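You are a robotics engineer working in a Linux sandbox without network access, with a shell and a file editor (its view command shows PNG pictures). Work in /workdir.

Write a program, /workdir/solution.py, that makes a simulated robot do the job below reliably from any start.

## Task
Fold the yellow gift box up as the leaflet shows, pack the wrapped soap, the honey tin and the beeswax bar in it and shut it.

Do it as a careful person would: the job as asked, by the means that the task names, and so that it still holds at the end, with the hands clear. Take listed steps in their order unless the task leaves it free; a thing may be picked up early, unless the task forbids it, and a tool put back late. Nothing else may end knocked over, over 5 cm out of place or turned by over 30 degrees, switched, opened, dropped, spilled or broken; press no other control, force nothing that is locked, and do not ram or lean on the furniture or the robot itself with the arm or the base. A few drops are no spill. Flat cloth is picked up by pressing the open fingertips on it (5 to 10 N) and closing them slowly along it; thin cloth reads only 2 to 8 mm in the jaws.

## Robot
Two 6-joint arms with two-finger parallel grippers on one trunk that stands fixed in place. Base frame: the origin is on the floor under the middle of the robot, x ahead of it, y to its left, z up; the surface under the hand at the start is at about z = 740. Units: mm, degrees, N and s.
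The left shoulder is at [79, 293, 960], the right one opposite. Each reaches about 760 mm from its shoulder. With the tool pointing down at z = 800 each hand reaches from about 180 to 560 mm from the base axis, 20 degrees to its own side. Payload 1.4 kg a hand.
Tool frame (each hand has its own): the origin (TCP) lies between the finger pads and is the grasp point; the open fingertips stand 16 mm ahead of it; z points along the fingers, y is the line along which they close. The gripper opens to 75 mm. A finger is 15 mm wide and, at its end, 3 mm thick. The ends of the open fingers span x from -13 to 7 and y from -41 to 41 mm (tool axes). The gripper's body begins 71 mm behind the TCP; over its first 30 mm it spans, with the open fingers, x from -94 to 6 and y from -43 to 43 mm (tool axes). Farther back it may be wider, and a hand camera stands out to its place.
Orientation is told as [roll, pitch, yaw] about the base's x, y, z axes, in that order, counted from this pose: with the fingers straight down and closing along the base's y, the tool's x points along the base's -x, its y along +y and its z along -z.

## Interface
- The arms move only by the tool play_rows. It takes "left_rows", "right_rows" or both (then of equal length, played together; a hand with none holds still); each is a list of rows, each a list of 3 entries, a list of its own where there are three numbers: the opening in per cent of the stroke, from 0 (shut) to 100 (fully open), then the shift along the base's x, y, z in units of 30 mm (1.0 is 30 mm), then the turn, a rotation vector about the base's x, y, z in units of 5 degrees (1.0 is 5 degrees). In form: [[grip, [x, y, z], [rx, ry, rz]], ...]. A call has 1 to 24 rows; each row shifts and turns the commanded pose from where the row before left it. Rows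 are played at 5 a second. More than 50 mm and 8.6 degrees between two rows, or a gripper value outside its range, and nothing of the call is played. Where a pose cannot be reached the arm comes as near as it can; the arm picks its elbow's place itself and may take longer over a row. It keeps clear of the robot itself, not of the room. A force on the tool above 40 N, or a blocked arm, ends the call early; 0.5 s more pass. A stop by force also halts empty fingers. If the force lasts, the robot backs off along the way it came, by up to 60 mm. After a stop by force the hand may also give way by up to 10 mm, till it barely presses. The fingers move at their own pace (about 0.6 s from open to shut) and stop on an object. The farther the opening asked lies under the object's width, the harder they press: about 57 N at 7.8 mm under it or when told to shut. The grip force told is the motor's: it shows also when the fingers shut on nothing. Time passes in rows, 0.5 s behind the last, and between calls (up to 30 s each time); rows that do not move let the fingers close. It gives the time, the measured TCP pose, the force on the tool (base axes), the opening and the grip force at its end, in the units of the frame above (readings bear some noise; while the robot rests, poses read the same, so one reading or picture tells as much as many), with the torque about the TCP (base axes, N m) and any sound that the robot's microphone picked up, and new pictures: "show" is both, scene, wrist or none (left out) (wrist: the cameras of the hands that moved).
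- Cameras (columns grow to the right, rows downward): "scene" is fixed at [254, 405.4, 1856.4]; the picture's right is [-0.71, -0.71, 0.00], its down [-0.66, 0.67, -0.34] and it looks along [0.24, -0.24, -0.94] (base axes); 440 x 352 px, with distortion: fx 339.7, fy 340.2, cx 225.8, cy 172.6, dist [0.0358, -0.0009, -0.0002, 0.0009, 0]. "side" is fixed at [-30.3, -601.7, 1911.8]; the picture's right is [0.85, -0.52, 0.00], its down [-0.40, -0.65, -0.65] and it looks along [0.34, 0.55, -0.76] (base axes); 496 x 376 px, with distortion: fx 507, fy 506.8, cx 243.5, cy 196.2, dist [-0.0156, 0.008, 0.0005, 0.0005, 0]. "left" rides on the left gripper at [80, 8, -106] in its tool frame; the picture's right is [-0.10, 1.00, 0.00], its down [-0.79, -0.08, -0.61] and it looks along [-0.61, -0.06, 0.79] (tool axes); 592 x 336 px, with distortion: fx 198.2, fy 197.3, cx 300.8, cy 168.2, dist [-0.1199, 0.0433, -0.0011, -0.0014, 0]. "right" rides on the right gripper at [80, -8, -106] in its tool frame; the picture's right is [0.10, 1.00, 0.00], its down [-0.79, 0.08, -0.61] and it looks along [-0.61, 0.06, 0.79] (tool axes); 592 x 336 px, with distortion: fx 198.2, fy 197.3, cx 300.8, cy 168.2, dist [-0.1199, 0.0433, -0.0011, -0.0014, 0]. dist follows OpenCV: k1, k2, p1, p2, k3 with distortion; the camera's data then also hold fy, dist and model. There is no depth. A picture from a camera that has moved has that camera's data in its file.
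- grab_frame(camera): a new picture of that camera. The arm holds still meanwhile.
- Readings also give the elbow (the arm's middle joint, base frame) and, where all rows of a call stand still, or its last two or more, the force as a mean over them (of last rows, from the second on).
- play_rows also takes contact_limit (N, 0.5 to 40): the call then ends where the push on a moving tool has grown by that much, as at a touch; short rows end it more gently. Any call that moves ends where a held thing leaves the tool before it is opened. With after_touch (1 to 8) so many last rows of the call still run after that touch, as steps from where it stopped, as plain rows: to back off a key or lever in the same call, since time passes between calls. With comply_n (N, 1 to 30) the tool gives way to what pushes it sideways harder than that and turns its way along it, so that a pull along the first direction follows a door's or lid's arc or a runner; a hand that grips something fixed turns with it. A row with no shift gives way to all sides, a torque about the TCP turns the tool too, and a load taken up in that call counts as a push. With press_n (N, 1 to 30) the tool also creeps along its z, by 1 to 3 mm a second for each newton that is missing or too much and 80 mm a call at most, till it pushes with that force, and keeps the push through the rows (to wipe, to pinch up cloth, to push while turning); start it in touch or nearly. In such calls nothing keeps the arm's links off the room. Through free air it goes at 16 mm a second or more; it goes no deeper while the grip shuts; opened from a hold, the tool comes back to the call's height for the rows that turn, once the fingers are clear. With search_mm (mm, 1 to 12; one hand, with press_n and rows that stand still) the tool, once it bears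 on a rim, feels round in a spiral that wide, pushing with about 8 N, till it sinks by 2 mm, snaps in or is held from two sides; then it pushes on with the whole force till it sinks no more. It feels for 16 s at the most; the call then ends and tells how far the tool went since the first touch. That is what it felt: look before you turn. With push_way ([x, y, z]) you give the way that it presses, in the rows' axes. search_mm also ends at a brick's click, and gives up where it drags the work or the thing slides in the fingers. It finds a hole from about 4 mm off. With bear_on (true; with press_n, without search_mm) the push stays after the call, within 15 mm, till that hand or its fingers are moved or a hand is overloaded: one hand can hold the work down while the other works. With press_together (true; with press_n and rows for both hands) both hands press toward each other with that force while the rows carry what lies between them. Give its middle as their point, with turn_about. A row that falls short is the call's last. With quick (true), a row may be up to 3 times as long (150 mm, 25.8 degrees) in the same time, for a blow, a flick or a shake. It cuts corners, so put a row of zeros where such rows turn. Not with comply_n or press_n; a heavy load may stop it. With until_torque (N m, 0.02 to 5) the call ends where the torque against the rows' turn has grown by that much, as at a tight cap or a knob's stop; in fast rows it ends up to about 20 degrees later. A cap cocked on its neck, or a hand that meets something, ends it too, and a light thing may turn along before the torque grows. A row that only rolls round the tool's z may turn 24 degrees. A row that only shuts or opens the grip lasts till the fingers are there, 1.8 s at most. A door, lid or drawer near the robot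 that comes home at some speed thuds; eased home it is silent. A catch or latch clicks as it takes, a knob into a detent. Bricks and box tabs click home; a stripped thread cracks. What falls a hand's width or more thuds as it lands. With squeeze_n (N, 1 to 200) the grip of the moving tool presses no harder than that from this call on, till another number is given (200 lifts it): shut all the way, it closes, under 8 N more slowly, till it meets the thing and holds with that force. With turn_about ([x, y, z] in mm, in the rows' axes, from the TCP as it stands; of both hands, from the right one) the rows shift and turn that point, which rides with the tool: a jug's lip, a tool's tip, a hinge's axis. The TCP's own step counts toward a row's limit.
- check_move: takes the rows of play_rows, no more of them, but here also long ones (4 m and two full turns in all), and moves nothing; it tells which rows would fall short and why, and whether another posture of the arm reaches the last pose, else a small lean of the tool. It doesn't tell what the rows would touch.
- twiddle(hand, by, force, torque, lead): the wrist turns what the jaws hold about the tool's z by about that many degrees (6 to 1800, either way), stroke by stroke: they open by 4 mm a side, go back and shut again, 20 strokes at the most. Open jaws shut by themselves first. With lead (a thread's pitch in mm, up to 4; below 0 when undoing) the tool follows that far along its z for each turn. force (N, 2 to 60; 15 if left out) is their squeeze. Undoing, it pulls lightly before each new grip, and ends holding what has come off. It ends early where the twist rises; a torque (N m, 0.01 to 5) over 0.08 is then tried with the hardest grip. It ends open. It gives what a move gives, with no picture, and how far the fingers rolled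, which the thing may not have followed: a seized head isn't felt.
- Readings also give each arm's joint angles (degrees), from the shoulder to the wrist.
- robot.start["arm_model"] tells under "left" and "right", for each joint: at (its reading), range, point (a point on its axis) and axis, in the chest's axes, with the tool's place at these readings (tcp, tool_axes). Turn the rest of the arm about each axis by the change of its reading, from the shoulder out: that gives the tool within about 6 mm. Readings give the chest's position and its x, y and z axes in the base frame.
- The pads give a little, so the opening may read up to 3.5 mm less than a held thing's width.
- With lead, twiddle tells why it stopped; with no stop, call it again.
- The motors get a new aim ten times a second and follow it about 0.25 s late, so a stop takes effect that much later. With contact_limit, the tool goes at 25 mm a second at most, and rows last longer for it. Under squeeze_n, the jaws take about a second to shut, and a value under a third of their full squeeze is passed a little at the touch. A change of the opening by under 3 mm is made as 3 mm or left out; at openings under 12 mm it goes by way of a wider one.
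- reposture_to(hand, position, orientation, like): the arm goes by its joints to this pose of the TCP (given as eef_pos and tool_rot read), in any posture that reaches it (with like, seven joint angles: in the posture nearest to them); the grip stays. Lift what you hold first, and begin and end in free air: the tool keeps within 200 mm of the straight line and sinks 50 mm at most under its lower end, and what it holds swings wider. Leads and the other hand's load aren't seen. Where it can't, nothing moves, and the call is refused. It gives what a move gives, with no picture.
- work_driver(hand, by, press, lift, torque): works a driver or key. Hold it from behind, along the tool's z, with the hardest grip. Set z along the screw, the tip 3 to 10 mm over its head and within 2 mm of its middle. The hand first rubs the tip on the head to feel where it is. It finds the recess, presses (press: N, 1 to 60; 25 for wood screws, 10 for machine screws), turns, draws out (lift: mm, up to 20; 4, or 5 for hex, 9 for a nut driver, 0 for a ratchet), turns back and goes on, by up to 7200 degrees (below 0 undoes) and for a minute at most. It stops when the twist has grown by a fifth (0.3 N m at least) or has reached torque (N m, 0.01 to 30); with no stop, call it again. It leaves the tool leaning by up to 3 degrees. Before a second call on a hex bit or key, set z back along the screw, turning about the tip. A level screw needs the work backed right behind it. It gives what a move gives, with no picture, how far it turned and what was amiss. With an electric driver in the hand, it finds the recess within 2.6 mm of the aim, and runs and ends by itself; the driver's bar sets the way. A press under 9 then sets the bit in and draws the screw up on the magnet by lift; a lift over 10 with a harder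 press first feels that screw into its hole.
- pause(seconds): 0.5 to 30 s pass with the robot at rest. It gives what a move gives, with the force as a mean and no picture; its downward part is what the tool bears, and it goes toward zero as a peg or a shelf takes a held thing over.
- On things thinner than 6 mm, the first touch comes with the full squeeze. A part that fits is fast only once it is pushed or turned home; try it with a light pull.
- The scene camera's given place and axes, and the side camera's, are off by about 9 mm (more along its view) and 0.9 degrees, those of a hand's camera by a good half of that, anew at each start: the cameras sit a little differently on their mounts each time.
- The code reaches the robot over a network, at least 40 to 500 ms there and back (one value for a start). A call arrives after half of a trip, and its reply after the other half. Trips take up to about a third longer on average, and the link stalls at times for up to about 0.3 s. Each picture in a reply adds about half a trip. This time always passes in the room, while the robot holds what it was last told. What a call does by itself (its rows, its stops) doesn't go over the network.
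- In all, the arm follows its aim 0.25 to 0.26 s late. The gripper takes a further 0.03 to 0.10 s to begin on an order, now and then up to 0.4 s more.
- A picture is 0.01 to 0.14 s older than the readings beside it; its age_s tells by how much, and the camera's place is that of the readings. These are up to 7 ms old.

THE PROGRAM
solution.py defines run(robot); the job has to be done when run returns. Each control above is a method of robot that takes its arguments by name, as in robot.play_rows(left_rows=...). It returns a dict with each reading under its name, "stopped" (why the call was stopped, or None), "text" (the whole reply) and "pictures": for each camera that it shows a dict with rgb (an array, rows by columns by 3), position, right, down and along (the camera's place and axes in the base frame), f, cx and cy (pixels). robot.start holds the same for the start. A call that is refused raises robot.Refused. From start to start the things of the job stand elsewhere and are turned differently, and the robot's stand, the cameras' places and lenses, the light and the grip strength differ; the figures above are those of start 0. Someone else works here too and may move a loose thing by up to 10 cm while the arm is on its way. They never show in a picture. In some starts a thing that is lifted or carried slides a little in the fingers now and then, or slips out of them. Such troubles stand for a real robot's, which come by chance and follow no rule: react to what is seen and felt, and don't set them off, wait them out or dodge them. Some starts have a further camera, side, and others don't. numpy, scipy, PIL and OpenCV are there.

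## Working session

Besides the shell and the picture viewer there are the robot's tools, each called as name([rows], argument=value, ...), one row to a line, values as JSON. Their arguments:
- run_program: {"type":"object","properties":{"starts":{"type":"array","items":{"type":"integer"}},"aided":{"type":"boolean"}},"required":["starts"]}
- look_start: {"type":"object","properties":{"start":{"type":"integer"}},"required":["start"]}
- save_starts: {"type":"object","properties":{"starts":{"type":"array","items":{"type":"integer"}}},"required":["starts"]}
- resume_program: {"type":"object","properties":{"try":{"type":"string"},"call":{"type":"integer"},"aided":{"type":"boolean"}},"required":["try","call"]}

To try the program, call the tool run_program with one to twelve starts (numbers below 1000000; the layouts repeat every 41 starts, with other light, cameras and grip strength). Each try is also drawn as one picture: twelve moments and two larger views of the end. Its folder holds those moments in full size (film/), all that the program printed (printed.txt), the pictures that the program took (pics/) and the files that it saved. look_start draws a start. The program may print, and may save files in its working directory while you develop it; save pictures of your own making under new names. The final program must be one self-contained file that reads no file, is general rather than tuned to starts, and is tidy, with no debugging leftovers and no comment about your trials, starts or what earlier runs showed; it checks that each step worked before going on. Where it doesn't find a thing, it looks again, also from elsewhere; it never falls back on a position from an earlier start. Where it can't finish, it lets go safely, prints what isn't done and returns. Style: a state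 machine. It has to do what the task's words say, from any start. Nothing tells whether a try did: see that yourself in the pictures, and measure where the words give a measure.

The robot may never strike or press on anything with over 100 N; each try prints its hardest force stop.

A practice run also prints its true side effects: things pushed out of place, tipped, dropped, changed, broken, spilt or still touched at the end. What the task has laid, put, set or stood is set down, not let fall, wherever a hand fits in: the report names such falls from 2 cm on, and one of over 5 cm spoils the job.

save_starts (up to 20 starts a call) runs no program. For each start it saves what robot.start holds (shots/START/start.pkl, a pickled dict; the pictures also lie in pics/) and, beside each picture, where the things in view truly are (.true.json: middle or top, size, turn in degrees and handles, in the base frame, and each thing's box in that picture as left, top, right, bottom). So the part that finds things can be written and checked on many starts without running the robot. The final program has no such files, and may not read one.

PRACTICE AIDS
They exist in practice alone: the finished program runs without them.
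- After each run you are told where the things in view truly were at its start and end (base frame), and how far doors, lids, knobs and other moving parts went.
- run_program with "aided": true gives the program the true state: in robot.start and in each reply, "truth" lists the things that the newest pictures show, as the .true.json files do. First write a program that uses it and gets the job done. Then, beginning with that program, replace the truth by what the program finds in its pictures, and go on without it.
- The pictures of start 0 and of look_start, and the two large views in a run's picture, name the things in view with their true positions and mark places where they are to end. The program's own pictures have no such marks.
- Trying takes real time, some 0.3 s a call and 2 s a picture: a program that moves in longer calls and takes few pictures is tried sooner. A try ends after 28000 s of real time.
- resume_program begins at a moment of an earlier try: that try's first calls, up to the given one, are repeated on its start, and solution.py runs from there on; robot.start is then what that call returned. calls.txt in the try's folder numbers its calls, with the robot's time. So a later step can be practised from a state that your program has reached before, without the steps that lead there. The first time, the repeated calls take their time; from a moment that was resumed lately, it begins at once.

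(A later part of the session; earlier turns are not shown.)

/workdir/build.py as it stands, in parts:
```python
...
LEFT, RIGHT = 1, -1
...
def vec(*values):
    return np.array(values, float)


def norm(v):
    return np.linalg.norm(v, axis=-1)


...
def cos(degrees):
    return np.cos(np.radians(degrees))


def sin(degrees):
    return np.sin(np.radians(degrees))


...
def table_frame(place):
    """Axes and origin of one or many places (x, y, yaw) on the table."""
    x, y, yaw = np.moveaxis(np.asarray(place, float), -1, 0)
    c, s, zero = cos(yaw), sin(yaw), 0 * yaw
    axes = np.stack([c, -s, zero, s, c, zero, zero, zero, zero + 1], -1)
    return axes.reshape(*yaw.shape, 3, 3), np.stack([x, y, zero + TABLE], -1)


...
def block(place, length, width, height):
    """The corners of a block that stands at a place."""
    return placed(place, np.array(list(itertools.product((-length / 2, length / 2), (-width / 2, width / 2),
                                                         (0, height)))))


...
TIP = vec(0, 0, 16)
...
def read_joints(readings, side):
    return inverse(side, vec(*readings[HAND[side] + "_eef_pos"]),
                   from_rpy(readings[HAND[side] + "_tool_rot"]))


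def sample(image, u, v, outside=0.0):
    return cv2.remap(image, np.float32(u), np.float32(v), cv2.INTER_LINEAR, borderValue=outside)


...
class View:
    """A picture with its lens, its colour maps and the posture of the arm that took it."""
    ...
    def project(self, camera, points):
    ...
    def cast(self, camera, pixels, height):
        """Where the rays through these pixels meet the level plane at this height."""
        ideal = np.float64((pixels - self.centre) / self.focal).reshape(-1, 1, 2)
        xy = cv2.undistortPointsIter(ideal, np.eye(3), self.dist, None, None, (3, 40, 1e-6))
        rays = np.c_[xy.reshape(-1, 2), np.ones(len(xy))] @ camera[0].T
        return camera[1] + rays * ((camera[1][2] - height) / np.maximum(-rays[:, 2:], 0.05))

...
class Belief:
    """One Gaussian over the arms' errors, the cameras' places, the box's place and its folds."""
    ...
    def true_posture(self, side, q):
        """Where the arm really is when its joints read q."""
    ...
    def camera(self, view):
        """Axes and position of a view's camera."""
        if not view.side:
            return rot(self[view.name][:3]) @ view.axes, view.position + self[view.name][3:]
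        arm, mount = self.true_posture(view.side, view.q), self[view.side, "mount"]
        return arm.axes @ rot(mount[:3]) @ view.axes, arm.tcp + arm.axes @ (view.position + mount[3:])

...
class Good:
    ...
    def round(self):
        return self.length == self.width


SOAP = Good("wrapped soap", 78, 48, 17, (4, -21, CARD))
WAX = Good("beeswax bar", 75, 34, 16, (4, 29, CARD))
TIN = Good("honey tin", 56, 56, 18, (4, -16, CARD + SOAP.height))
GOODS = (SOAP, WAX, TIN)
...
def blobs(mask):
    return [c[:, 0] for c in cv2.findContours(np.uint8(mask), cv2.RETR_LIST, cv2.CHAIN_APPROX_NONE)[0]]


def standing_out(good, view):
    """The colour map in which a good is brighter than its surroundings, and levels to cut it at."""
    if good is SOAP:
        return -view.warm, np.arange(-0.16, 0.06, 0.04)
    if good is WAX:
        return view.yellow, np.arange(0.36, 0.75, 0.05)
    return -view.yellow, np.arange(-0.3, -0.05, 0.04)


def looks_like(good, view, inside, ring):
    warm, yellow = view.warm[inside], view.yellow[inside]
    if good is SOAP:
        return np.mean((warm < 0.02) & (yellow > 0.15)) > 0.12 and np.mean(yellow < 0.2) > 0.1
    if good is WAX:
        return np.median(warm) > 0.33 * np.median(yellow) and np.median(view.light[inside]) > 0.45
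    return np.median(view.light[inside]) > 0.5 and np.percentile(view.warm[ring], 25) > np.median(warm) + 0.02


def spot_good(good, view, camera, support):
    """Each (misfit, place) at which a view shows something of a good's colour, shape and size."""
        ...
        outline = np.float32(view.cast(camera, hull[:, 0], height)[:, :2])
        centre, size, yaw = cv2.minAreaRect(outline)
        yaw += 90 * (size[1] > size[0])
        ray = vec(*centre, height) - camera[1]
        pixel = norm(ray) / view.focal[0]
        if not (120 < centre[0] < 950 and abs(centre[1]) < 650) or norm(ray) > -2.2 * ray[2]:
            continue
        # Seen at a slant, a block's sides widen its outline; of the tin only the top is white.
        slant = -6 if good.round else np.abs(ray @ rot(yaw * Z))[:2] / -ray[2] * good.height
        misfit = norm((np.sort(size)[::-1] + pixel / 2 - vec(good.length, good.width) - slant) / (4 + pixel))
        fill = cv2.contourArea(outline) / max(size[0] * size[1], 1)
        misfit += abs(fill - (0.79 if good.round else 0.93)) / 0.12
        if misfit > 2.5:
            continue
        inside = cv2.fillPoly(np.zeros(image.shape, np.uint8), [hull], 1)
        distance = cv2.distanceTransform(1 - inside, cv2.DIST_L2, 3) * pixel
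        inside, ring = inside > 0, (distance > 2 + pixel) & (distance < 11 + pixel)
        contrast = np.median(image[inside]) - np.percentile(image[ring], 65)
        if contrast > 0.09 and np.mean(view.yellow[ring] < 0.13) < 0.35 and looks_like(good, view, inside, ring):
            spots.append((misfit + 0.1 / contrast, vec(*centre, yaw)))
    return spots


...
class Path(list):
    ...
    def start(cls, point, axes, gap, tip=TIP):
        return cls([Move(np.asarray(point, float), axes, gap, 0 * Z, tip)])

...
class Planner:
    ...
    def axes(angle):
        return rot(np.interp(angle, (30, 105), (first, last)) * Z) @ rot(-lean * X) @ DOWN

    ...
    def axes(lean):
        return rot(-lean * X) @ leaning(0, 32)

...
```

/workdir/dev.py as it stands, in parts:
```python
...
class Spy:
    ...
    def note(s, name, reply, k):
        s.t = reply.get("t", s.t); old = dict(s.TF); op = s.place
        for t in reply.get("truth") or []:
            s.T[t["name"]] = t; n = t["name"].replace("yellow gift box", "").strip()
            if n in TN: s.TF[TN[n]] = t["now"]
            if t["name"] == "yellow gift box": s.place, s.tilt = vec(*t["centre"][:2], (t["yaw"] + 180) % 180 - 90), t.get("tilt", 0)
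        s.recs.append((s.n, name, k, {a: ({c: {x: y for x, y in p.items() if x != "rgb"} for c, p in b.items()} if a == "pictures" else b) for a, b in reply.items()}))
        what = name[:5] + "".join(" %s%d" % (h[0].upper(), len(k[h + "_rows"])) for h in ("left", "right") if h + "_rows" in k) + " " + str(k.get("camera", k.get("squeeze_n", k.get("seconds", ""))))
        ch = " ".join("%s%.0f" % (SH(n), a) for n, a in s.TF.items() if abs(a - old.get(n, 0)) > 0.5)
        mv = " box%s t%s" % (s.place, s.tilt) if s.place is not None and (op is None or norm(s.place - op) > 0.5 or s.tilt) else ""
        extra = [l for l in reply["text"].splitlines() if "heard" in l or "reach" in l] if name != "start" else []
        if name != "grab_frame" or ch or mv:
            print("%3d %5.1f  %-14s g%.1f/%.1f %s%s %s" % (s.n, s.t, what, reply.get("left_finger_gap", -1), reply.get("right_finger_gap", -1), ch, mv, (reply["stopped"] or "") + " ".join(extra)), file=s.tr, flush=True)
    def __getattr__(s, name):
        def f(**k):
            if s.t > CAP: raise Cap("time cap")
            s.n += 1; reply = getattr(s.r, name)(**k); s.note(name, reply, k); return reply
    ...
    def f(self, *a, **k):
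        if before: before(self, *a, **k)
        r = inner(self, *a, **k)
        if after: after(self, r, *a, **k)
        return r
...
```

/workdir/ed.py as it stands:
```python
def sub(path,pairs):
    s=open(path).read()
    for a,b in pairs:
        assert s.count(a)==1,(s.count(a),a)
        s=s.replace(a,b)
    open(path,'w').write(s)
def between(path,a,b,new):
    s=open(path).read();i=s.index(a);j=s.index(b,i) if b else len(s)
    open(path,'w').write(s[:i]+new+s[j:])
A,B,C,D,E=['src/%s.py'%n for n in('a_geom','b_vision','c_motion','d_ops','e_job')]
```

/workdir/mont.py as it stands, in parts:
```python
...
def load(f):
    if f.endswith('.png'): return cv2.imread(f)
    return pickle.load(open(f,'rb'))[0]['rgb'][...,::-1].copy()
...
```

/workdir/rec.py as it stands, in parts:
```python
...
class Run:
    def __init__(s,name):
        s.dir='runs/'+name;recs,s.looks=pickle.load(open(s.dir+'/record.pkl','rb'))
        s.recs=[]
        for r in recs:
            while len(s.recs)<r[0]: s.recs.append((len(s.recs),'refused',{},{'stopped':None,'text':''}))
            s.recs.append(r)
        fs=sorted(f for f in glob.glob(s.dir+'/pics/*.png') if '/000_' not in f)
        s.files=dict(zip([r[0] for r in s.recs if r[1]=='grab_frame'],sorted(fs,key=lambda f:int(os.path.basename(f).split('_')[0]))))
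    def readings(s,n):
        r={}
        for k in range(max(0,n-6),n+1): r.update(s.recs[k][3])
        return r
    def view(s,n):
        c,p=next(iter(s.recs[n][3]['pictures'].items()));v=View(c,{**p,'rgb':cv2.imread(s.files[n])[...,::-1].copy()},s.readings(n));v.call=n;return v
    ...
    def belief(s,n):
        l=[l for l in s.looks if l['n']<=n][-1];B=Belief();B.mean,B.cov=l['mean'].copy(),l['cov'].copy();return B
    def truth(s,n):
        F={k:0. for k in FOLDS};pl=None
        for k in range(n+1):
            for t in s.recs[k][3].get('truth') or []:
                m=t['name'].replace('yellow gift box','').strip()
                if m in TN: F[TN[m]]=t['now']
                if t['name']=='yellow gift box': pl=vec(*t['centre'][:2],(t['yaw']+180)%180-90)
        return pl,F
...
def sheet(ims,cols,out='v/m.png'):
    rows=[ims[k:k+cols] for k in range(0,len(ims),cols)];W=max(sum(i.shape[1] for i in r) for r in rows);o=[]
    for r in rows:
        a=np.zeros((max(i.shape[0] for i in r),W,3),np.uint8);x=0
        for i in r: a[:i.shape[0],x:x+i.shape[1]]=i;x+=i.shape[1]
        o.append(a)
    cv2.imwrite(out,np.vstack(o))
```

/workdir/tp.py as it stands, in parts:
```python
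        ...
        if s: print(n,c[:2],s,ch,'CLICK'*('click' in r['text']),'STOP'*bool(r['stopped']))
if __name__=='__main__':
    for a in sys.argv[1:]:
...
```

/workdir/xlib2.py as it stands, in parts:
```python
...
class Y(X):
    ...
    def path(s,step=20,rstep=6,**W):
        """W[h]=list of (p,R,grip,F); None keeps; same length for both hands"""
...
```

```bash
cd /workdir && python3 - <<'EOF'
from rec import *
for name,ns in (('058_start0',range(295,306)),('058_start8',range(287,296))):
    R=Run(name)
    for n in ns:
        r=R.recs[n][3];T={t['name']:t for t in r.get('truth') or []};B=R.belief(n);A=B.true_posture(RIGHT,read_joints(R.readings(n),RIGHT))
        print(name[4:],n,R.recs[n][1][:4],'tip',A.tcp+A.axes@TIP,'F',R.readings(n)['right_wrist_force'],T.get('honey tin',{}).get('centre'),T.get('goods board',{}).get('centre'))
R=Run('058_start29');ims=[]
for n in range(352,389):
    if R.recs[n][1]=='grab_frame':
        v=R.view(n);T={t['name']:t for t in R.recs[n][3].get('truth') or []};print(n,v.name,T.get('honey tin',{}).get('centre'),end='; ')
        if len(ims)<6: ims.append(v.rgb[...,::-1])
sheet(ims,3)
EOF
```

```text
start0 295 play tip [ 355.9 -171.7  849.8] F [4.5, 3.7, -0.3] [338.0, -181.0, 757.0] [425.0, -204.0, 744.0]
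start0 296 grab tip [ 355.9 -171.7  849.8] F [4.5, 3.7, -0.3] [338.0, -181.0, 757.0] [425.0, -204.0, 744.0]
start0 297 play tip [ 337.2 -173.6  815. ] F [2.3, 0.1, -0.2] [362.0, -200.0, 757.0] [425.0, -204.0, 744.0]
start0 298 play tip [ 336.  -174.   777.9] F [0.3, 1.1, 1.9] [362.0, -200.0, 757.0] [425.0, -204.0, 744.0]
start0 299 play tip [ 335.9 -174.7  777.2] F [-1.3, -0.5, 0.9] [362.0, -200.0, 757.0] [425.0, -204.0, 744.0]
start0 300 play tip [ 338.8 -173.6  779.4] F [-2.6, -0.7, -0.4] [362.0, -200.0, 757.0] [425.0, -204.0, 744.0]
start0 301 play tip [ 351.7 -170.7  766.6] F [-1.9, -0.4, 8.9] [375.0, -196.0, 757.0] [425.0, -204.0, 744.0]
start0 302 play tip [ 321.8 -209.6  852.9] F [1.0, 2.3, -2.4] [376.0, -196.0, 757.0] [425.0, -204.0, 744.0]
start0 303 repo tip [ 321.6 -209.6  852.9] F [0.1, 1.2, -1.7] [376.0, -196.0, 757.0] [425.0, -204.0, 744.0]
start0 304 repo tip [ 321.2 -208.4  853.1] F [-0.2, -0.7, 2.3] [376.0, -196.0, 757.0] [425.0, -204.0, 744.0]
start0 305 play tip [ 321.4 -209.3  853.3] F [0.1, 1.0, 0.1] [376.0, -196.0, 757.0] [425.0, -204.0, 744.0]
start8 287 play tip [ 344.8 -308.3  848.6] F [-1.4, -0.6, 2.1] [325.0, -307.0, 757.0] [413.0, -287.0, 744.0]
start8 288 grab tip [ 344.8 -308.3  848.6] F [-1.4, -0.6, 2.1] [325.0, -307.0, 757.0] [413.0, -287.0, 744.0]
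start8 289 play tip [ 325.7 -298.3  814.2] F [0.6, 0.9, 1.1] [354.0, -313.0, 757.0] [413.0, -287.0, 744.0]
start8 290 play tip [ 324.9 -298.9  779. ] F [1.0, -1.3, 2.9] [354.0, -313.0, 757.0] [413.0, -287.0, 744.0]
start8 291 play tip [ 333.  -297.7  765.9] F [-6.2, 0.7, 13.8] [364.0, -312.0, 757.0] [413.0, -287.0, 744.0]
start8 292 play tip [ 318.1 -340.6  853.2] F [-0.4, 1.2, -2.9] [364.0, -312.0, 757.0] [413.0, -287.0, 744.0]
start8 293 repo tip [ 318.2 -340.6  853.1] F [0.4, 1.4, -0.8] [364.0, -312.0, 757.0] [413.0, -287.0, 744.0]
start8 294 repo tip [ 318.5 -340.4  853.1] F [0.8, -0.3, -0.5] [364.0, -312.0, 757.0] [413.0, -287.0, 744.0]
start8 295 play tip [ 318.4 -340.3  853.1] F [1.1, 0.2, 0.2] [364.0, -312.0, 757.0] [413.0, -287.0, 744.0]
354 right [298.0, -76.0, 757.0]; 356 right [298.0, -76.0, 757.0]; 357 scene [298.0, -76.0, 757.0]; 358 side [298.0, -76.0, 757.0]; 360 right [298.0, -76.0, 757.0]; 362 right [298.0, -76.0, 757.0]; 363 scene [298.0, -76.0, 757.0]; 364 side [298.0, -76.0, 757.0]; 366 right [298.0, -76.0, 757.0]; 368 right [298.0, -76.0, 757.0]; 369 scene [298.0, -76.0, 757.0]; 370 side [298.0, -76.0, 757.0]; 372 right [298.0, -76.0, 757.0]; 374 right [298.0, -76.0, 757.0]; 375 scene [298.0, -76.0, 757.0]; 376 side [298.0, -76.0, 757.0]; 378 right [298.0, -76.0, 757.0]; 380 right [298.0, -76.0, 757.0]; 381 scene [298.0, -76.0, 757.0]; 382 side [298.0, -76.0, 757.0]; 384 right [298.0, -76.0, 757.0]; 386 scene [298.0, -76.0, 757.0]; 387 side [298.0, -76.0, 757.0]; 388 right [298.0, -76.0, 757.0]; 
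```

View /workdir/v/m.png

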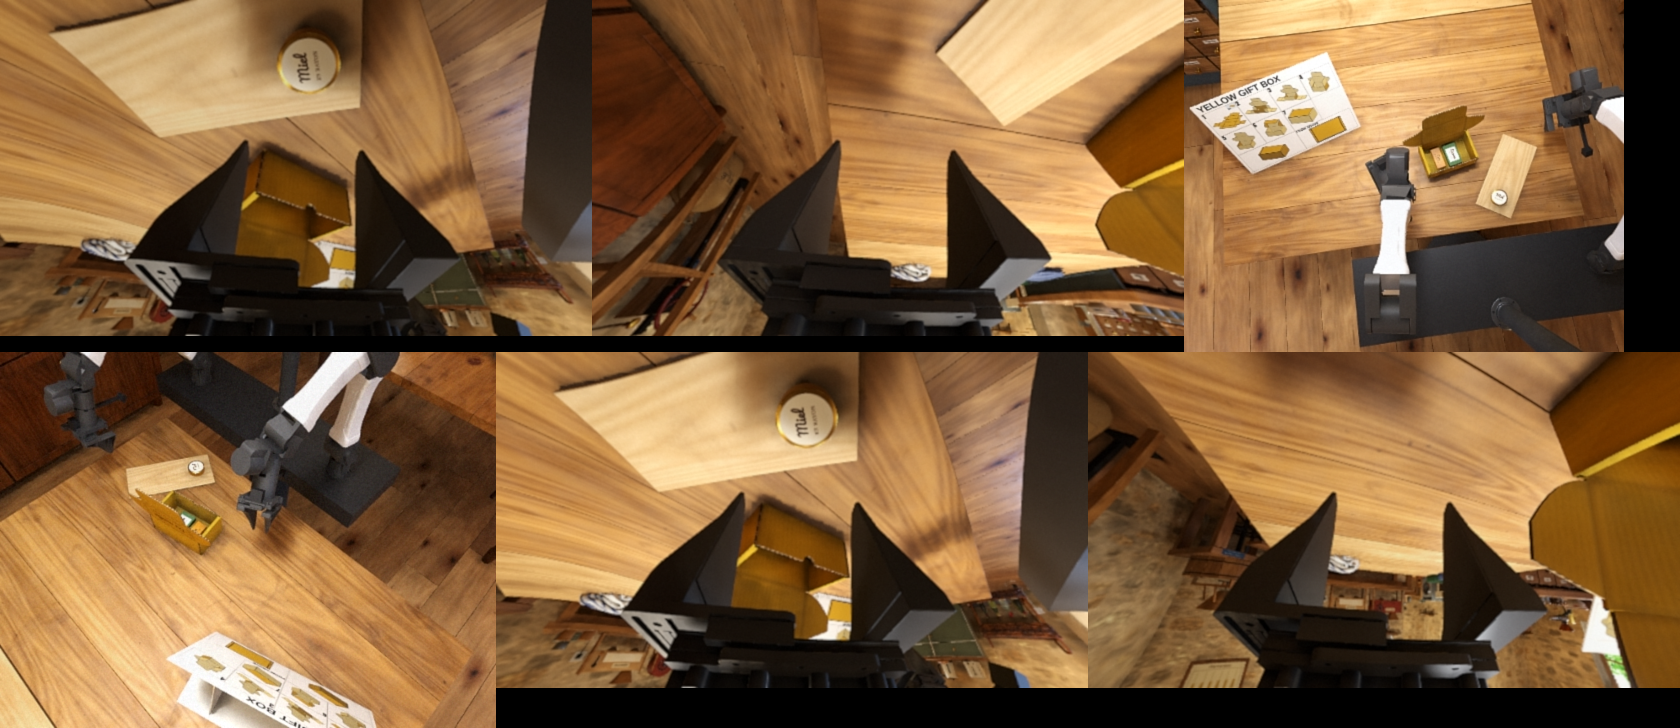

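```bash
cd /workdir && python3 - <<'EOF'
from rec import *
for name,n in (('058_start29',354),('058_start29',360),('058_start0',296),('058_start8',288),('058_start16',354)):
    R=Run(name);v=R.view(n);B=R.belief(n);cam=B.camera(v)
    T={t['name']:t for k in range(n+1) for t in R.recs[k][3].get('truth') or []};c=vec(*T['honey tin']['centre'])+vec(0,0,9)+vec(*(B.place-R.truth(n)[0])[:2],0)*.7
    s=''
    for r in (0,8,16,21,24,27,30,34,42):
        a=np.arange(0,360,10);u=v.project(cam,c+r*np.c_[cos(a),sin(a),0*a]);f=lambda im:np.median(sample(im,u[None,:,0],u[None,:,1]))
        s+=' r%d y%.2f w%.2f l%.2f|'%(r,f(v.yellow),f(v.warm),f(v.light))
    print(name,n,s,[(round(m,1),p) for m,p in spot_good(TIN,v,cam,748)][:3])
EOF
ls *.py | grep -i "^v\|^g1\|^o" | head -20; sed -n 1,40p v1.py | cut -c1-200
```

```text
058_start29 354  r0 y0.24 w0.17 l1.07| r8 y0.26 w0.20 l0.90| r16 y0.25 w0.17 l1.03| r21 y0.23 w0.15 l1.08| r24 y0.34 w0.24 l0.98| r27 y0.52 w0.32 l0.91| r30 y0.39 w0.34 l0.87| r34 y0.33 w0.29 l0.87| r42 y0.36 w0.32 l0.96| []
058_start29 360  r0 y0.22 w0.16 l1.03| r8 y0.25 w0.19 l0.90| r16 y0.25 w0.17 l1.03| r21 y0.23 w0.15 l1.08| r24 y0.36 w0.29 l0.98| r27 y0.52 w0.34 l0.94| r30 y0.34 w0.28 l0.96| r34 y0.32 w0.26 l0.99| r42 y0.34 w0.30 l1.00| []
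058_start0 296  r0 y0.28 w0.29 l0.63| r8 y0.28 w0.27 l0.76| r16 y0.26 w0.22 l0.96| r21 y0.25 w0.21 l0.97| r24 y0.40 w0.25 l0.95| r27 y0.56 w0.54 l0.68| r30 y0.38 w0.43 l0.75| r34 y0.35 w0.40 l0.81| r42 y0.30 w0.26 l0.97| [(np.float64(1.9), array([ 333.1, -180.4,   54.3]))]
058_start8 288  r0 y0.24 w0.15 l1.37| r8 y0.25 w0.17 l1.22| r16 y0.22 w0.12 l1.54| r21 y0.20 w0.11 l1.61| r24 y0.42 w0.31 l1.14| r27 y0.61 w0.43 l1.07| r30 y0.35 w0.28 l1.26| r34 y0.34 w0.27 l1.34| r42 y0.33 w0.23 l1.61| [(np.float64(1.7), array([ 323.6, -306.4,   73.7])), (np.float64(2.8), array([ 321.7, -305.3,   61.9]))]
058_start16 354  r0 y0.17 w0.16 l0.98| r8 y0.16 w0.14 l1.21| r16 y0.14 w0.11 l1.43| r21 y0.14 w0.11 l1.46| r24 y0.26 w0.20 l1.27| r27 y0.61 w0.53 l0.86| r30 y0.37 w0.38 l0.90| r34 y0.34 w0.34 l0.97| r42 y0.31 w0.28 l1.19| [(np.float64(1.1), array([ 536.3, -214.7,  106.3])), (np.float64(1.1), array([ 536.3, -214.6,   20. ])), (np.float64(1.6), array([ 536. , -214.4,  106.3]))]
g1.py
o1.py
o2.py
o3.py
o4.py
o5.py
o6.py
o7.py
o8.py
outl.py
outl2.py
v1.py
exec(open('xlib.py').read())
import json,glob
rows=[]
for i in(0,4,13,14,22,24,32,11):
    s=pickle.load(open('shots/%d/start.pkl'%i,'rb'));th={};ims=[]
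    for f in glob.glob('shots/%d/pics/*.true.json'%i): th.update({t['name']:t for t in json.load(open(f))['things']})
    b=th['goods board'];Rb=rv([0,0,b['yaw']])
    for c in('scene','right'):
        p=s['pictures'][c];K,D,Rc,C=cam_model(p)
        X,Y=np.meshgrid(np.arange(-95,95,1.),np.arange(-175,175,1.),indexing='ij');P=np.c_[X.ravel(),Y.ravel(),np.full(X.size,12)]@Rb.T+b['centre'];uv=proj(P,K,D,Rc,C).reshape(*X.shape,2).astype(np.fl
        ims.append(cv2.remap(p['rgb'],uv[...,0],uv[...,1],1))
    rows.append(np.hstack(ims))
cv2.imwrite('v/a.png',np.vstack([np.hstack(rows[i:i+2]) for i in range(0,8,2)])[...,::-1])
```

```bash
cd /workdir && cat > gv.py <<'EOF'
from rec import *
import collections
def dataset():
    D=[]
    for i in range(40):
        s=pickle.load(open('shots/%d/start.pkl'%i,'rb'));B=Belief()
        for c,p in s['pictures'].items():
            f=glob.glob('shots/%d/pics/*_%s.true.json'%(i,c))
            if c=='left' or not f: continue
            T={t['name']:t for t in json.load(open(f[0]))['things']}
            v=View(c,p,s);D.append(('s%d'%i,v,B.camera(v),T,45))
    for d in sorted(glob.glob('runs/05[89]_start*')+glob.glob('runs/0[6-9]*_start*')):
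        if not os.path.exists(d+'/record.pkl'): continue
        R=Run(d[5:]);st=[l for l in R.looks if 'state' in l]
        for a,b in zip(st,st[1:]+[dict(n=len(R.recs)-1)]):
            if a['state'].startswith('PACK'):
                for n in range(a['n']+1,b['n']+1):
                    if R.recs[n][1]=='grab_frame' and R.recs[n][2]['camera']=='right' and R.readings(n)['right_finger_gap']>60 and R.recs[n][3].get('truth'):
                        v=R.view(n);D.append(('%s/%d'%(d[5:],n),v,R.belief(n).camera(v),{t['name']:t for t in R.recs[n][3]['truth']},22))
    return D
if __name__=='__main__':
    C=collections.Counter();ims=[]
    for tag,v,cam,T,tol in dataset():
        kind=v.name+('-close' if tol<30 else '')
        for g in GOODS:
            sp=sorted(spot_good(g,v,cam,748),key=lambda s:s[0]);t=T.get(g.name)
            vis=t is not None and t['centre'][2]>753.5 and t['centre'][2]<760
            if vis:
                u=v.project(cam,block(vec(*t['centre'][:2],t['yaw']),g.length+10,g.width+10,25));ray=vec(*t['centre'])-cam[1]
                vis=u.min()>0 and (u.max(0)<v.rgb.shape[1::-1]).all() and norm(ray)<-2*ray[2]
            ok=bool(sp) and t is not None and norm(sp[0][1][:2]-t['centre'][:2])<tol
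            res='hit' if ok else 'FALSE' if sp else 'miss' if vis else None
            if res: C[g.name[-4:],kind,res]+=1
            if res in('miss','FALSE') and (v.side or res=='FALSE'):
                c=np.int32(v.project(cam,vec(*sp[0][1][:2],760) if sp else vec(*t['centre'])));im=cv2.copyMakeBorder(v.rgb[...,::-1].copy(),80,80,80,80,0)[c[1]:c[1]+160,c[0]:c[0]+160].copy()
                if im.shape[:2]==(160,160): cv2.putText(im,tag[-9:]+' '+g.name[-4:]+res[0],(2,12),0,.4,(255,0,0));ims.append(im)
    for g in GOODS: print(g.name,{k[1:]:n for k,n in sorted(C.items()) if k[0]==g.name[-4:]})
    if ims: sheet(ims[:50],10)
EOF
python3 gv.py
```

```text
wrapped soap {('right', 'FALSE'): 4, ('right', 'hit'): 24, ('right', 'miss'): 10, ('right-close', 'hit'): 9, ('scene', 'hit'): 31, ('scene', 'miss'): 9, ('side', 'hit'): 33, ('side', 'miss'): 7}
beeswax bar {('right', 'FALSE'): 2, ('right', 'hit'): 30, ('right', 'miss'): 7, ('right-close', 'hit'): 4, ('scene', 'FALSE'): 4, ('scene', 'hit'): 34, ('scene', 'miss'): 2, ('side', 'FALSE'): 5, ('side', 'hit'): 29, ('side', 'miss'): 5}
honey tin {('right', 'FALSE'): 1, ('right', 'hit'): 25, ('right', 'miss'): 12, ('right-close', 'hit'): 8, ('right-close', 'miss'): 6, ('scene', 'hit'): 34, ('scene', 'miss'): 6, ('side', 'hit'): 28, ('side', 'miss'): 9}
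```

View /workdir/v/m.png

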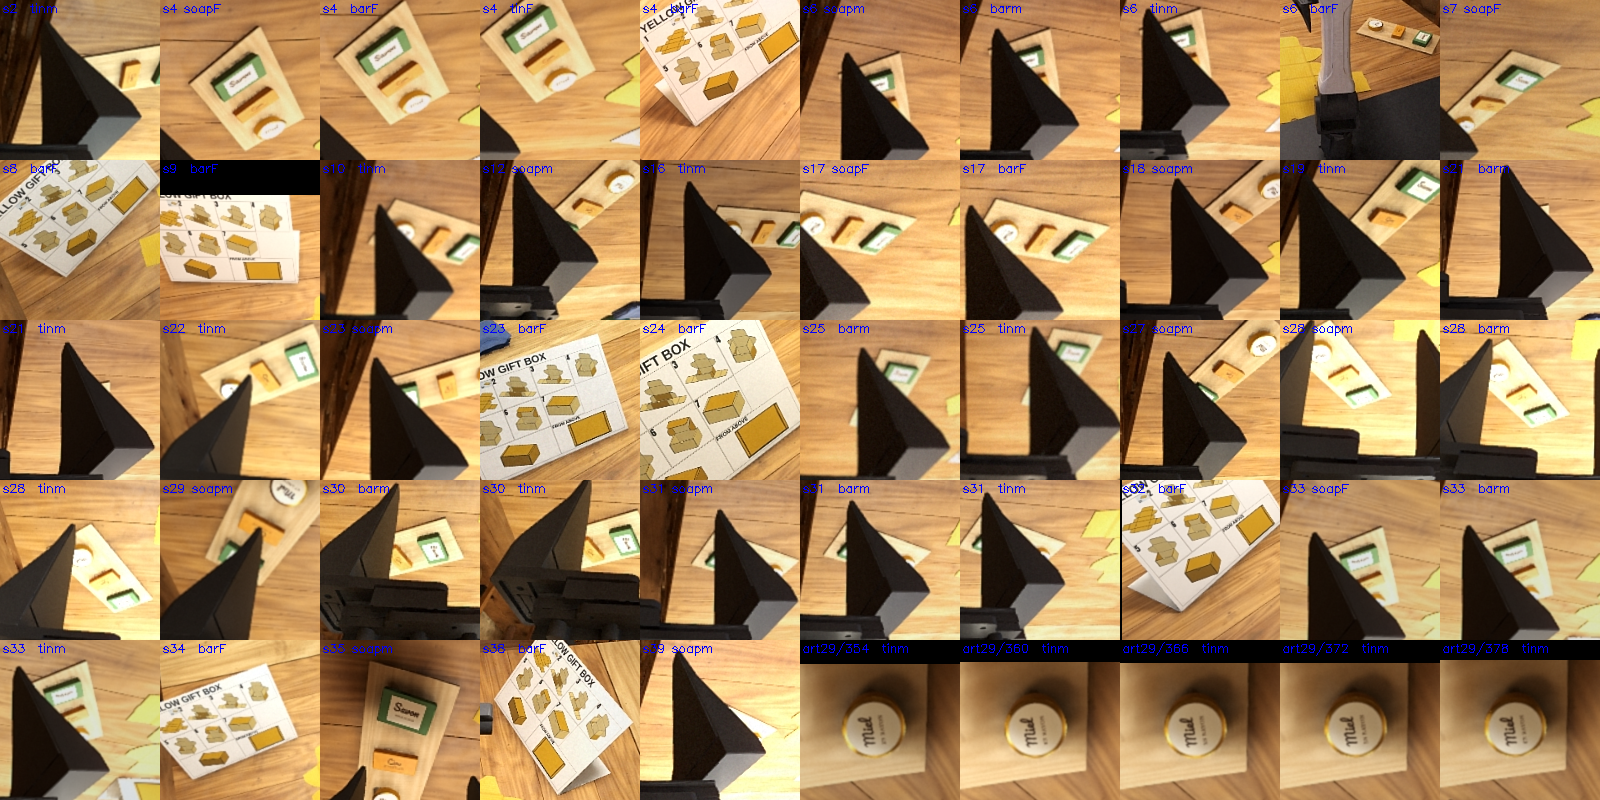

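```bash
cd /workdir && python3 - <<'EOF'
from gv import *
D=dataset()
def probe(v,cam,g,place):
    out=[]
    ax,o=table_frame(place)
    def med(pts):
        u=v.project(cam,pts@ax.T+o);return [np.median(sample(im,u[None,:,0],u[None,:,1])) for im in (v.yellow,v.warm,v.light)]
    def rect(a,b,z): 
        t=np.linspace(-1,1,12);return np.vstack([np.c_[a*t,0*t+s*b,0*t+z] for s in(-1,1)]+[np.c_[0*t+s*a,b*t,0*t+z] for s in(-1,1)])
    if g is SOAP: return med(rect(20,11,25))+med(rect(35,21,25))+med(rect(54,38,8))
    if g is WAX: return med(rect(28,11,24))+med(rect(50,30,8))
    a=np.arange(0,360,10);c=lambda r,z:np.c_[r*cos(a),r*sin(a),0*a+z]
    return med(c(18,26))+med(c(26.5,26))+med(c(42,8))
np.set_printoptions(precision=2)
for g in GOODS:
    for kind in ('right','scene'):
        rows=[]
        for tag,v,cam,T,tol in D:
            if v.name!=kind or g.name not in T: continue
            sp=sorted(spot_good(g,v,cam,748),key=lambda s:s[0])
            if sp and norm(sp[0][1][:2]-T[g.name]['centre'][:2])<70: rows.append(probe(v,cam,g,sp[0][1]))
        rows=np.array(rows);print(g.name,kind,len(rows));print(np.percentile(rows,(0,50,100),axis=0))
for tag,v,cam,T,tol in D:
    if tag in('s35','s28') and v.name=='right':
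        wood=(v.yellow>.22)&(v.warm>.6*v.yellow);print(tag,np.median(v.yellow[wood]),np.median(v.warm[wood]))
        cv2.imwrite('v/%s.png'%tag,np.hstack([v.rgb[...,::-1]]+[cv2.applyColorMap(np.uint8(np.clip((m+.2)/.9,0,1)*255),cv2.COLORMAP_TURBO) for m in(v.yellow,v.warm)]))
sheet([cv2.imread('v/s35.png'),cv2.imread('v/s28.png')],1)
EOF
```

```text
wrapped soap right 37
[[ 0.01 -0.03  1.45  0.25 -0.26  0.63  0.22  0.02  1.08]
 [ 0.05  0.    2.11  0.33 -0.04  1.56  0.28  0.18  1.94]
 [ 0.21  0.12  2.91  0.5   0.12  2.51  0.35  0.27  2.9 ]]
wrapped soap scene 31
[[ 0.02 -0.03  1.25  0.35 -0.15  0.76  0.25  0.1   1.14]
 [ 0.07 -0.    1.39  0.4  -0.06  0.91  0.31  0.19  1.28]
 [ 0.17  0.08  1.72  0.47  0.1   1.12  0.37  0.33  1.6 ]]
beeswax bar right 36
[[0.43 0.18 1.02 0.26 0.09 0.92]
 [0.53 0.35 2.26 0.3  0.21 2.14]
 [0.65 0.73 2.91 0.37 0.32 2.83]]
beeswax bar scene 34
[[0.39 0.16 1.2  0.27 0.14 1.13]
 [0.65 0.45 1.37 0.32 0.21 1.32]
 [0.73 0.6  1.74 0.38 0.32 1.72]]
honey tin right 33
[[ 0.   -0.01  0.96  0.15  0.    0.71  0.24  0.11  0.87]
 [ 0.06  0.    2.12  0.34  0.2   1.83  0.3   0.22  1.99]
 [ 0.27  0.21  2.93  0.67  0.59  2.67  0.41  0.41  2.69]]
honey tin scene 34
[[ 0.02 -0.01  0.81  0.17  0.08  0.68  0.23  0.08  0.58]
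 [ 0.07  0.02  1.42  0.25  0.16  1.12  0.31  0.21  1.29]
 [ 0.3   0.27  1.75  0.4   0.33  1.6   0.43  0.48  1.69]]
s28 0.44183367 0.43870962
s35 0.43526143 0.50393033
```

View /workdir/v/m.png

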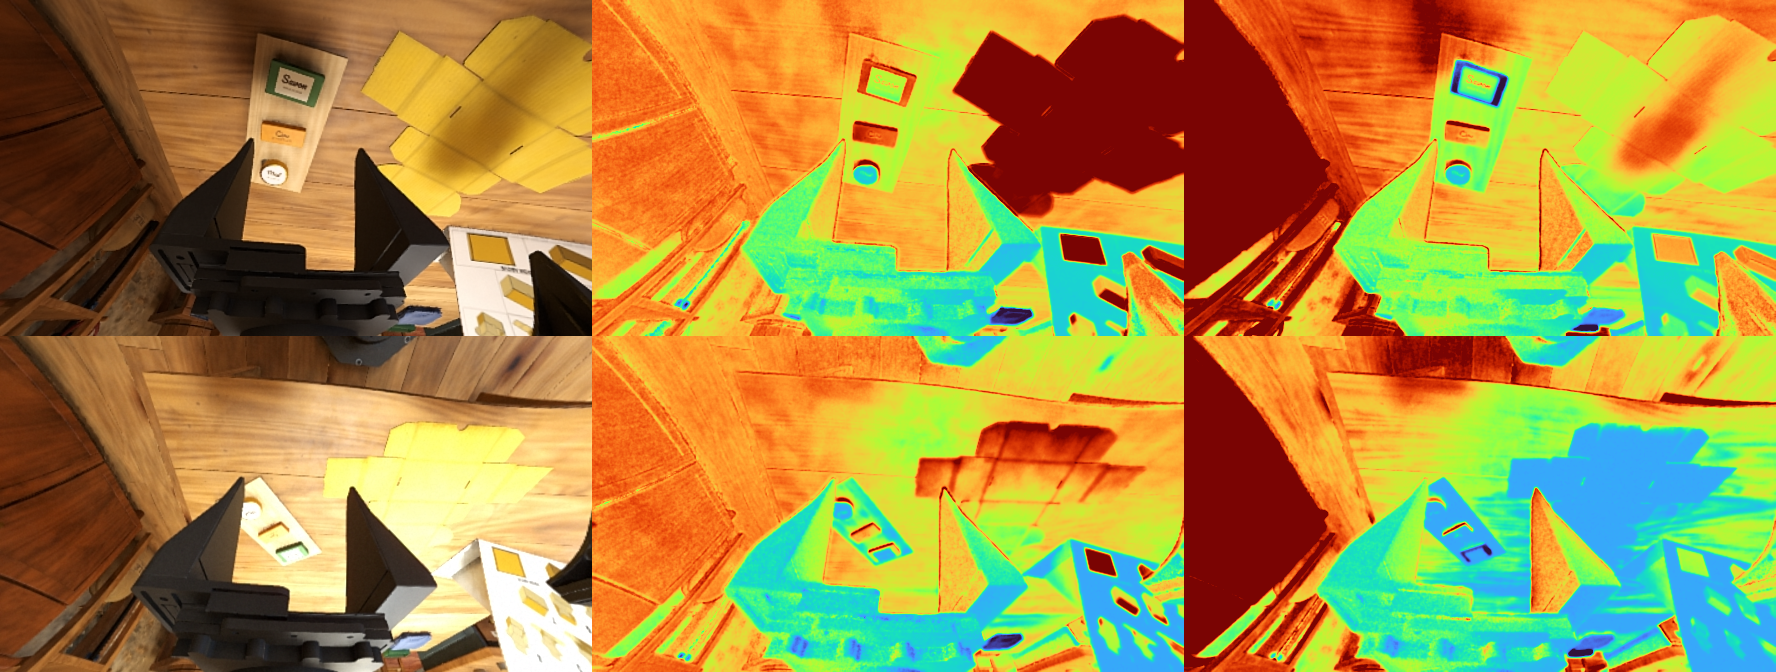

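```bash
cd /workdir && python3 - <<'EOF'
from ed import *
sub(B,[('''        return -view.warm, np.arange(-0.16, 0.06, 0.04)''','''        return -view.warm, np.arange(-0.28, 0.06, 0.04)'''),
('''        return view.yellow, np.arange(0.36, 0.75, 0.05)
    return -view.yellow, np.arange(-0.3, -0.05, 0.04)''','''        return view.yellow, np.arange(0.31, 0.8, 0.05)
    return -view.yellow, np.arange(-0.46, -0.05, 0.04)'''),
('''    if good is SOAP:
        return np.mean((warm < 0.02) & (yellow > 0.15)) > 0.12 and np.mean(yellow < 0.2) > 0.1
''','''    if good is SOAP:
        green = (warm < max(0.02, np.median(view.warm[ring]) - 0.22)) & (yellow > 0.15)
        return green.mean() > 0.12 and np.percentile(yellow, 10) < min(np.median(yellow[green]) - 0.1, 0.42)
'''),
('''        inside, ring = inside > 0, (distance > 2 + pixel) & (distance < 11 + pixel)
        contrast = np.median(image[inside]) - np.percentile(image[ring], 65)
''','''        inside, ring = inside > 0, (distance > 2 + pixel) & (distance < 11 + pixel)
        rim = (distance > 0) & (distance < 2.5 + pixel)
        contrast = np.median(image[inside]) - min(np.percentile(image[r], 65) for r in (ring, rim)[:1 + good.round])
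''')])
s=open('gv.py').read()
s=s.replace("    for tag,v,cam,T,tol in dataset():\n","""    gain=vec(*map(float,sys.argv[1:4])) if len(sys.argv)>3 else None
    for tag,v,cam,T,tol in dataset():
        if gain is not None:
            w=View('x',dict(rgb=np.uint8(np.clip(v.rgb*gain,0,255)),f=1,fy=1,cx=0,cy=0,dist=[0]*5,right=X,down=Y,along=Z,position=X),{})
            for k in('yellow','warm','light','gold'): setattr(v,k,getattr(w,k))
""").replace("sp=sorted(spot_good(g,v,cam,748),key=lambda s:s[0])","sp=sorted([s for s in spot_good(g,v,cam,748) if not(s[1][0]>560 and s[1][1]>130)],key=lambda s:s[0])").replace("T,45))","T,60))")
open('gv.py','w').write(s)
EOF
python3 gv.py 1.05 .97 .84 | sed "s/[(',)]//g"; python3 gv.py .92 1 1.12| sed "s/[(',)]//g"; python3 gv.py | sed "s/[(',)]//g"
```

```text
wrapped soap {right FALSE: 1 right hit: 25 right miss: 12 right-close hit: 9 scene hit: 31 scene miss: 9 side hit: 32 side miss: 8}
beeswax bar {right FALSE: 1 right hit: 31 right miss: 7 right-close hit: 3 scene hit: 36 scene miss: 4 side FALSE: 1 side hit: 30 side miss: 8}
honey tin {right FALSE: 1 right hit: 24 right miss: 13 right-close hit: 11 right-close miss: 5 scene FALSE: 2 scene hit: 32 scene miss: 6 side FALSE: 1 side hit: 26 side miss: 10}
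wrapped soap {right FALSE: 1 right hit: 22 right miss: 15 right-close hit: 9 scene hit: 30 scene miss: 10 side hit: 31 side miss: 9}
beeswax bar {right FALSE: 1 right hit: 28 right miss: 10 right-close hit: 4 scene hit: 34 scene miss: 6 side hit: 30 side miss: 9}
honey tin {right FALSE: 1 right hit: 25 right miss: 12 right-close hit: 10 right-close miss: 6 scene FALSE: 1 scene hit: 33 scene miss: 6 side hit: 30 side miss: 7}
wrapped soap {right FALSE: 1 right hit: 28 right miss: 9 right-close hit: 9 scene hit: 31 scene miss: 9 side hit: 33 side miss: 7}
beeswax bar {right FALSE: 1 right hit: 31 right miss: 7 right-close hit: 4 scene hit: 35 scene miss: 5 side FALSE: 1 side hit: 30 side miss: 8}
honey tin {right FALSE: 1 right hit: 25 right miss: 12 right-close hit: 10 right-close miss: 6 scene FALSE: 1 scene hit: 34 scene miss: 5 side hit: 28 side miss: 9}
```

```bash
cd /workdir && python3 - <<'EOF'
from rec import *
R=Run('058_start29');ims=[]
for n in (354,360):
    v=R.view(n);cam=R.belief(n).camera(v);good=TIN
    image,levels=standing_out(good,v)
    for level in levels:
        for contour in blobs(image>level):
            if not 60<len(contour)<600: continue
            hull=cv2.convexHull(contour);outline=np.float32(v.cast(cam,hull[:,0],766)[:,:2]);c,s,y=cv2.minAreaRect(outline)
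            if norm(vec(*c)-(305,-76))<25: print(n,round(level,2),np.round(c),np.round(s),len(contour),round(cv2.contourArea(outline)/s[0]/s[1],2),round(cv2.contourArea(contour)/cv2.contourArea(hull),2))
    ims.append(cv2.resize(np.hstack([v.rgb[10:120,250:370,::-1]]+[cv2.applyColorMap(np.uint8(np.clip((m[10:120,250:370]-.1)/.5,0,1)*255),cv2.COLORMAP_TURBO) for m in(v.yellow,v.warm)]),None,fx=3,fy=3))
sheet(ims,1)
EOF
```

```text
354 -0.46 [298. -81.] [48. 57.] 250 0.83 0.32
354 -0.38 [306. -76.] [48. 47.] 155 0.8 0.98
354 -0.34 [306. -76.] [48. 46.] 151 0.8 0.99
354 -0.3 [306. -76.] [46. 46.] 150 0.81 0.98
354 -0.26 [313. -76.] [34. 46.] 223 0.83 0.7
354 -0.22 [318. -74.] [23. 45.] 145 0.77 0.76
354 -0.18 [320. -71.] [16. 39.] 98 0.75 0.73
354 -0.14 [322. -69.] [ 9. 27.] 63 0.69 0.74
360 -0.46 [296. -82.] [44. 58.] 228 0.81 0.34
360 -0.38 [306. -75.] [49. 48.] 150 0.79 0.98
360 -0.34 [306. -75.] [48. 47.] 148 0.79 0.98
360 -0.3 [306. -76.] [46. 47.] 145 0.8 0.99
360 -0.26 [313. -73.] [33. 47.] 188 0.81 0.79
360 -0.22 [316. -72.] [24. 44.] 127 0.77 0.84
360 -0.18 [319. -70.] [18. 41.] 102 0.74 0.82
360 -0.14 [322. -69.] [11. 34.] 78 0.7 0.75
```

View /workdir/v/m.png

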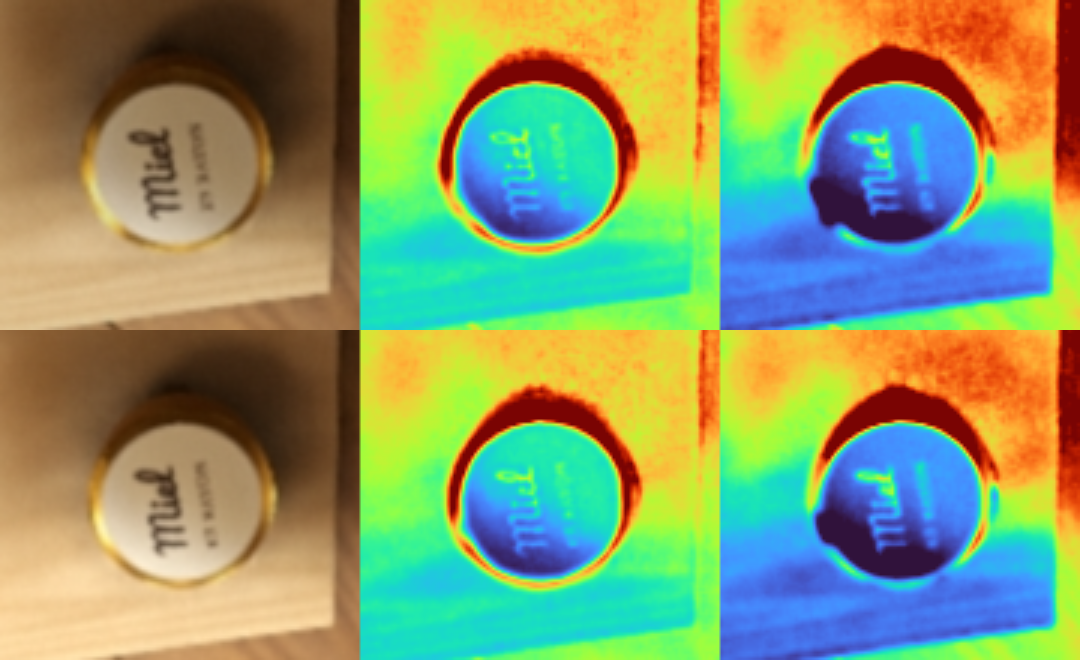

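```bash
cd /workdir && python3 - <<'EOF'
from ed import *
sub(B,[('''np.percentile(view.warm[ring], 25) > np.median(warm) + 0.02''','''np.percentile(view.warm[ring], 60) > np.median(warm) + 0.04'''),
('slant = -6 if good.round','slant = -7 if good.round')])
EOF
python3 gv.py 1.05 .97 .84 | sed "s/[(',)]//g" | tail -1; python3 gv.py .92 1 1.12| sed "s/[(',)]//g" | tail -1; python3 gv.py | sed "s/[(',)]//g"| tail -1
```

```text
honey tin {right FALSE: 5 right hit: 24 right miss: 9 right-close hit: 16 scene FALSE: 3 scene hit: 32 scene miss: 5 side FALSE: 6 side hit: 26 side miss: 7}
honey tin {right FALSE: 3 right hit: 25 right miss: 10 right-close hit: 16 scene FALSE: 3 scene hit: 33 scene miss: 4 side FALSE: 5 side hit: 29 side miss: 5}
honey tin {right FALSE: 3 right hit: 27 right miss: 9 right-close hit: 16 scene FALSE: 4 scene hit: 33 scene miss: 3 side FALSE: 7 side hit: 28 side miss: 4}
```

View /workdir/v/m.png

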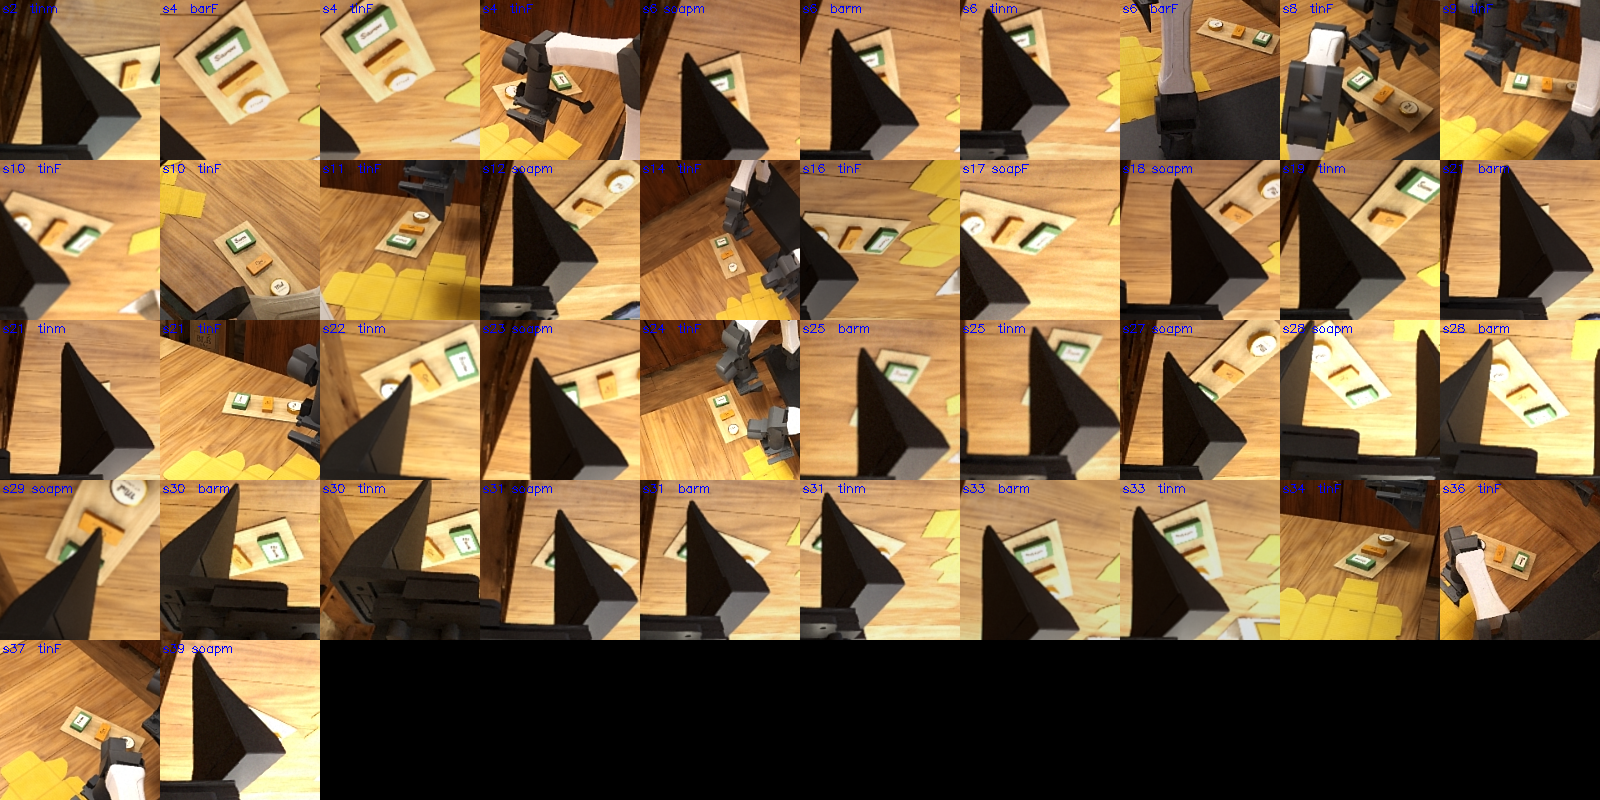

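```bash
cd /workdir && python3 - <<'EOF'
from ed import *
sub(B,[('''np.percentile(view.warm[ring], 60) > np.median(warm) + 0.04''','''np.percentile(view.warm[ring], 30) > np.median(warm) + 0.01'''),
('''        rim = (distance > 0) & (distance < 2.5 + pixel)
        contrast = np.median(image[inside]) - min(np.percentile(image[r], 65) for r in (ring, rim)[:1 + good.round])
''','''        if good.round and pixel < 1.6:      # from close by, the tin's gold rim shows round its label
            ring = (distance > 0) & (distance < 3 + pixel)
        contrast = np.median(image[inside]) - np.percentile(image[ring], 65)
''')])
EOF
python3 gv.py 1.05 .97 .84 | sed "s/[(',)]//g" | tail -1; python3 gv.py .92 1 1.12| sed "s/[(',)]//g" | tail -1; python3 gv.py | sed "s/[(',)]//g"| tail -1
```

```text
honey tin {right FALSE: 2 right hit: 24 right miss: 12 right-close hit: 16 scene FALSE: 3 scene hit: 32 scene miss: 5 side FALSE: 3 side hit: 26 side miss: 8}
honey tin {right FALSE: 1 right hit: 25 right miss: 12 right-close hit: 16 scene FALSE: 3 scene hit: 33 scene miss: 4 side FALSE: 1 side hit: 30 side miss: 6}
honey tin {right FALSE: 1 right hit: 26 right miss: 12 right-close hit: 16 scene FALSE: 3 scene hit: 34 scene miss: 3 side FALSE: 3 side hit: 28 side miss: 6}
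```

```bash
cd /workdir && python3 - <<'EOF'
from ed import *
sub(B,[('''np.percentile(view.warm[ring], 30) > np.median(warm) + 0.01''','''np.percentile(view.warm[ring], 22) > np.median(warm) + 0.02''')])
EOF
python3 gv.py 1.05 .97 .84 | sed "s/[(',)]//g" | tail -1; python3 gv.py .92 1 1.12| sed "s/[(',)]//g" | tail -1; python3 gv.py | sed "s/[(',)]//g"| tail -1
```

```text
honey tin {right FALSE: 1 right hit: 24 right miss: 13 right-close hit: 16 scene FALSE: 1 scene hit: 32 scene miss: 7 side hit: 26 side miss: 11}
honey tin {right FALSE: 1 right hit: 25 right miss: 12 right-close hit: 16 scene FALSE: 1 scene hit: 33 scene miss: 6 side hit: 30 side miss: 7}
honey tin {right FALSE: 1 right hit: 25 right miss: 13 right-close hit: 16 scene FALSE: 1 scene hit: 34 scene miss: 5 side hit: 29 side miss: 8}
```

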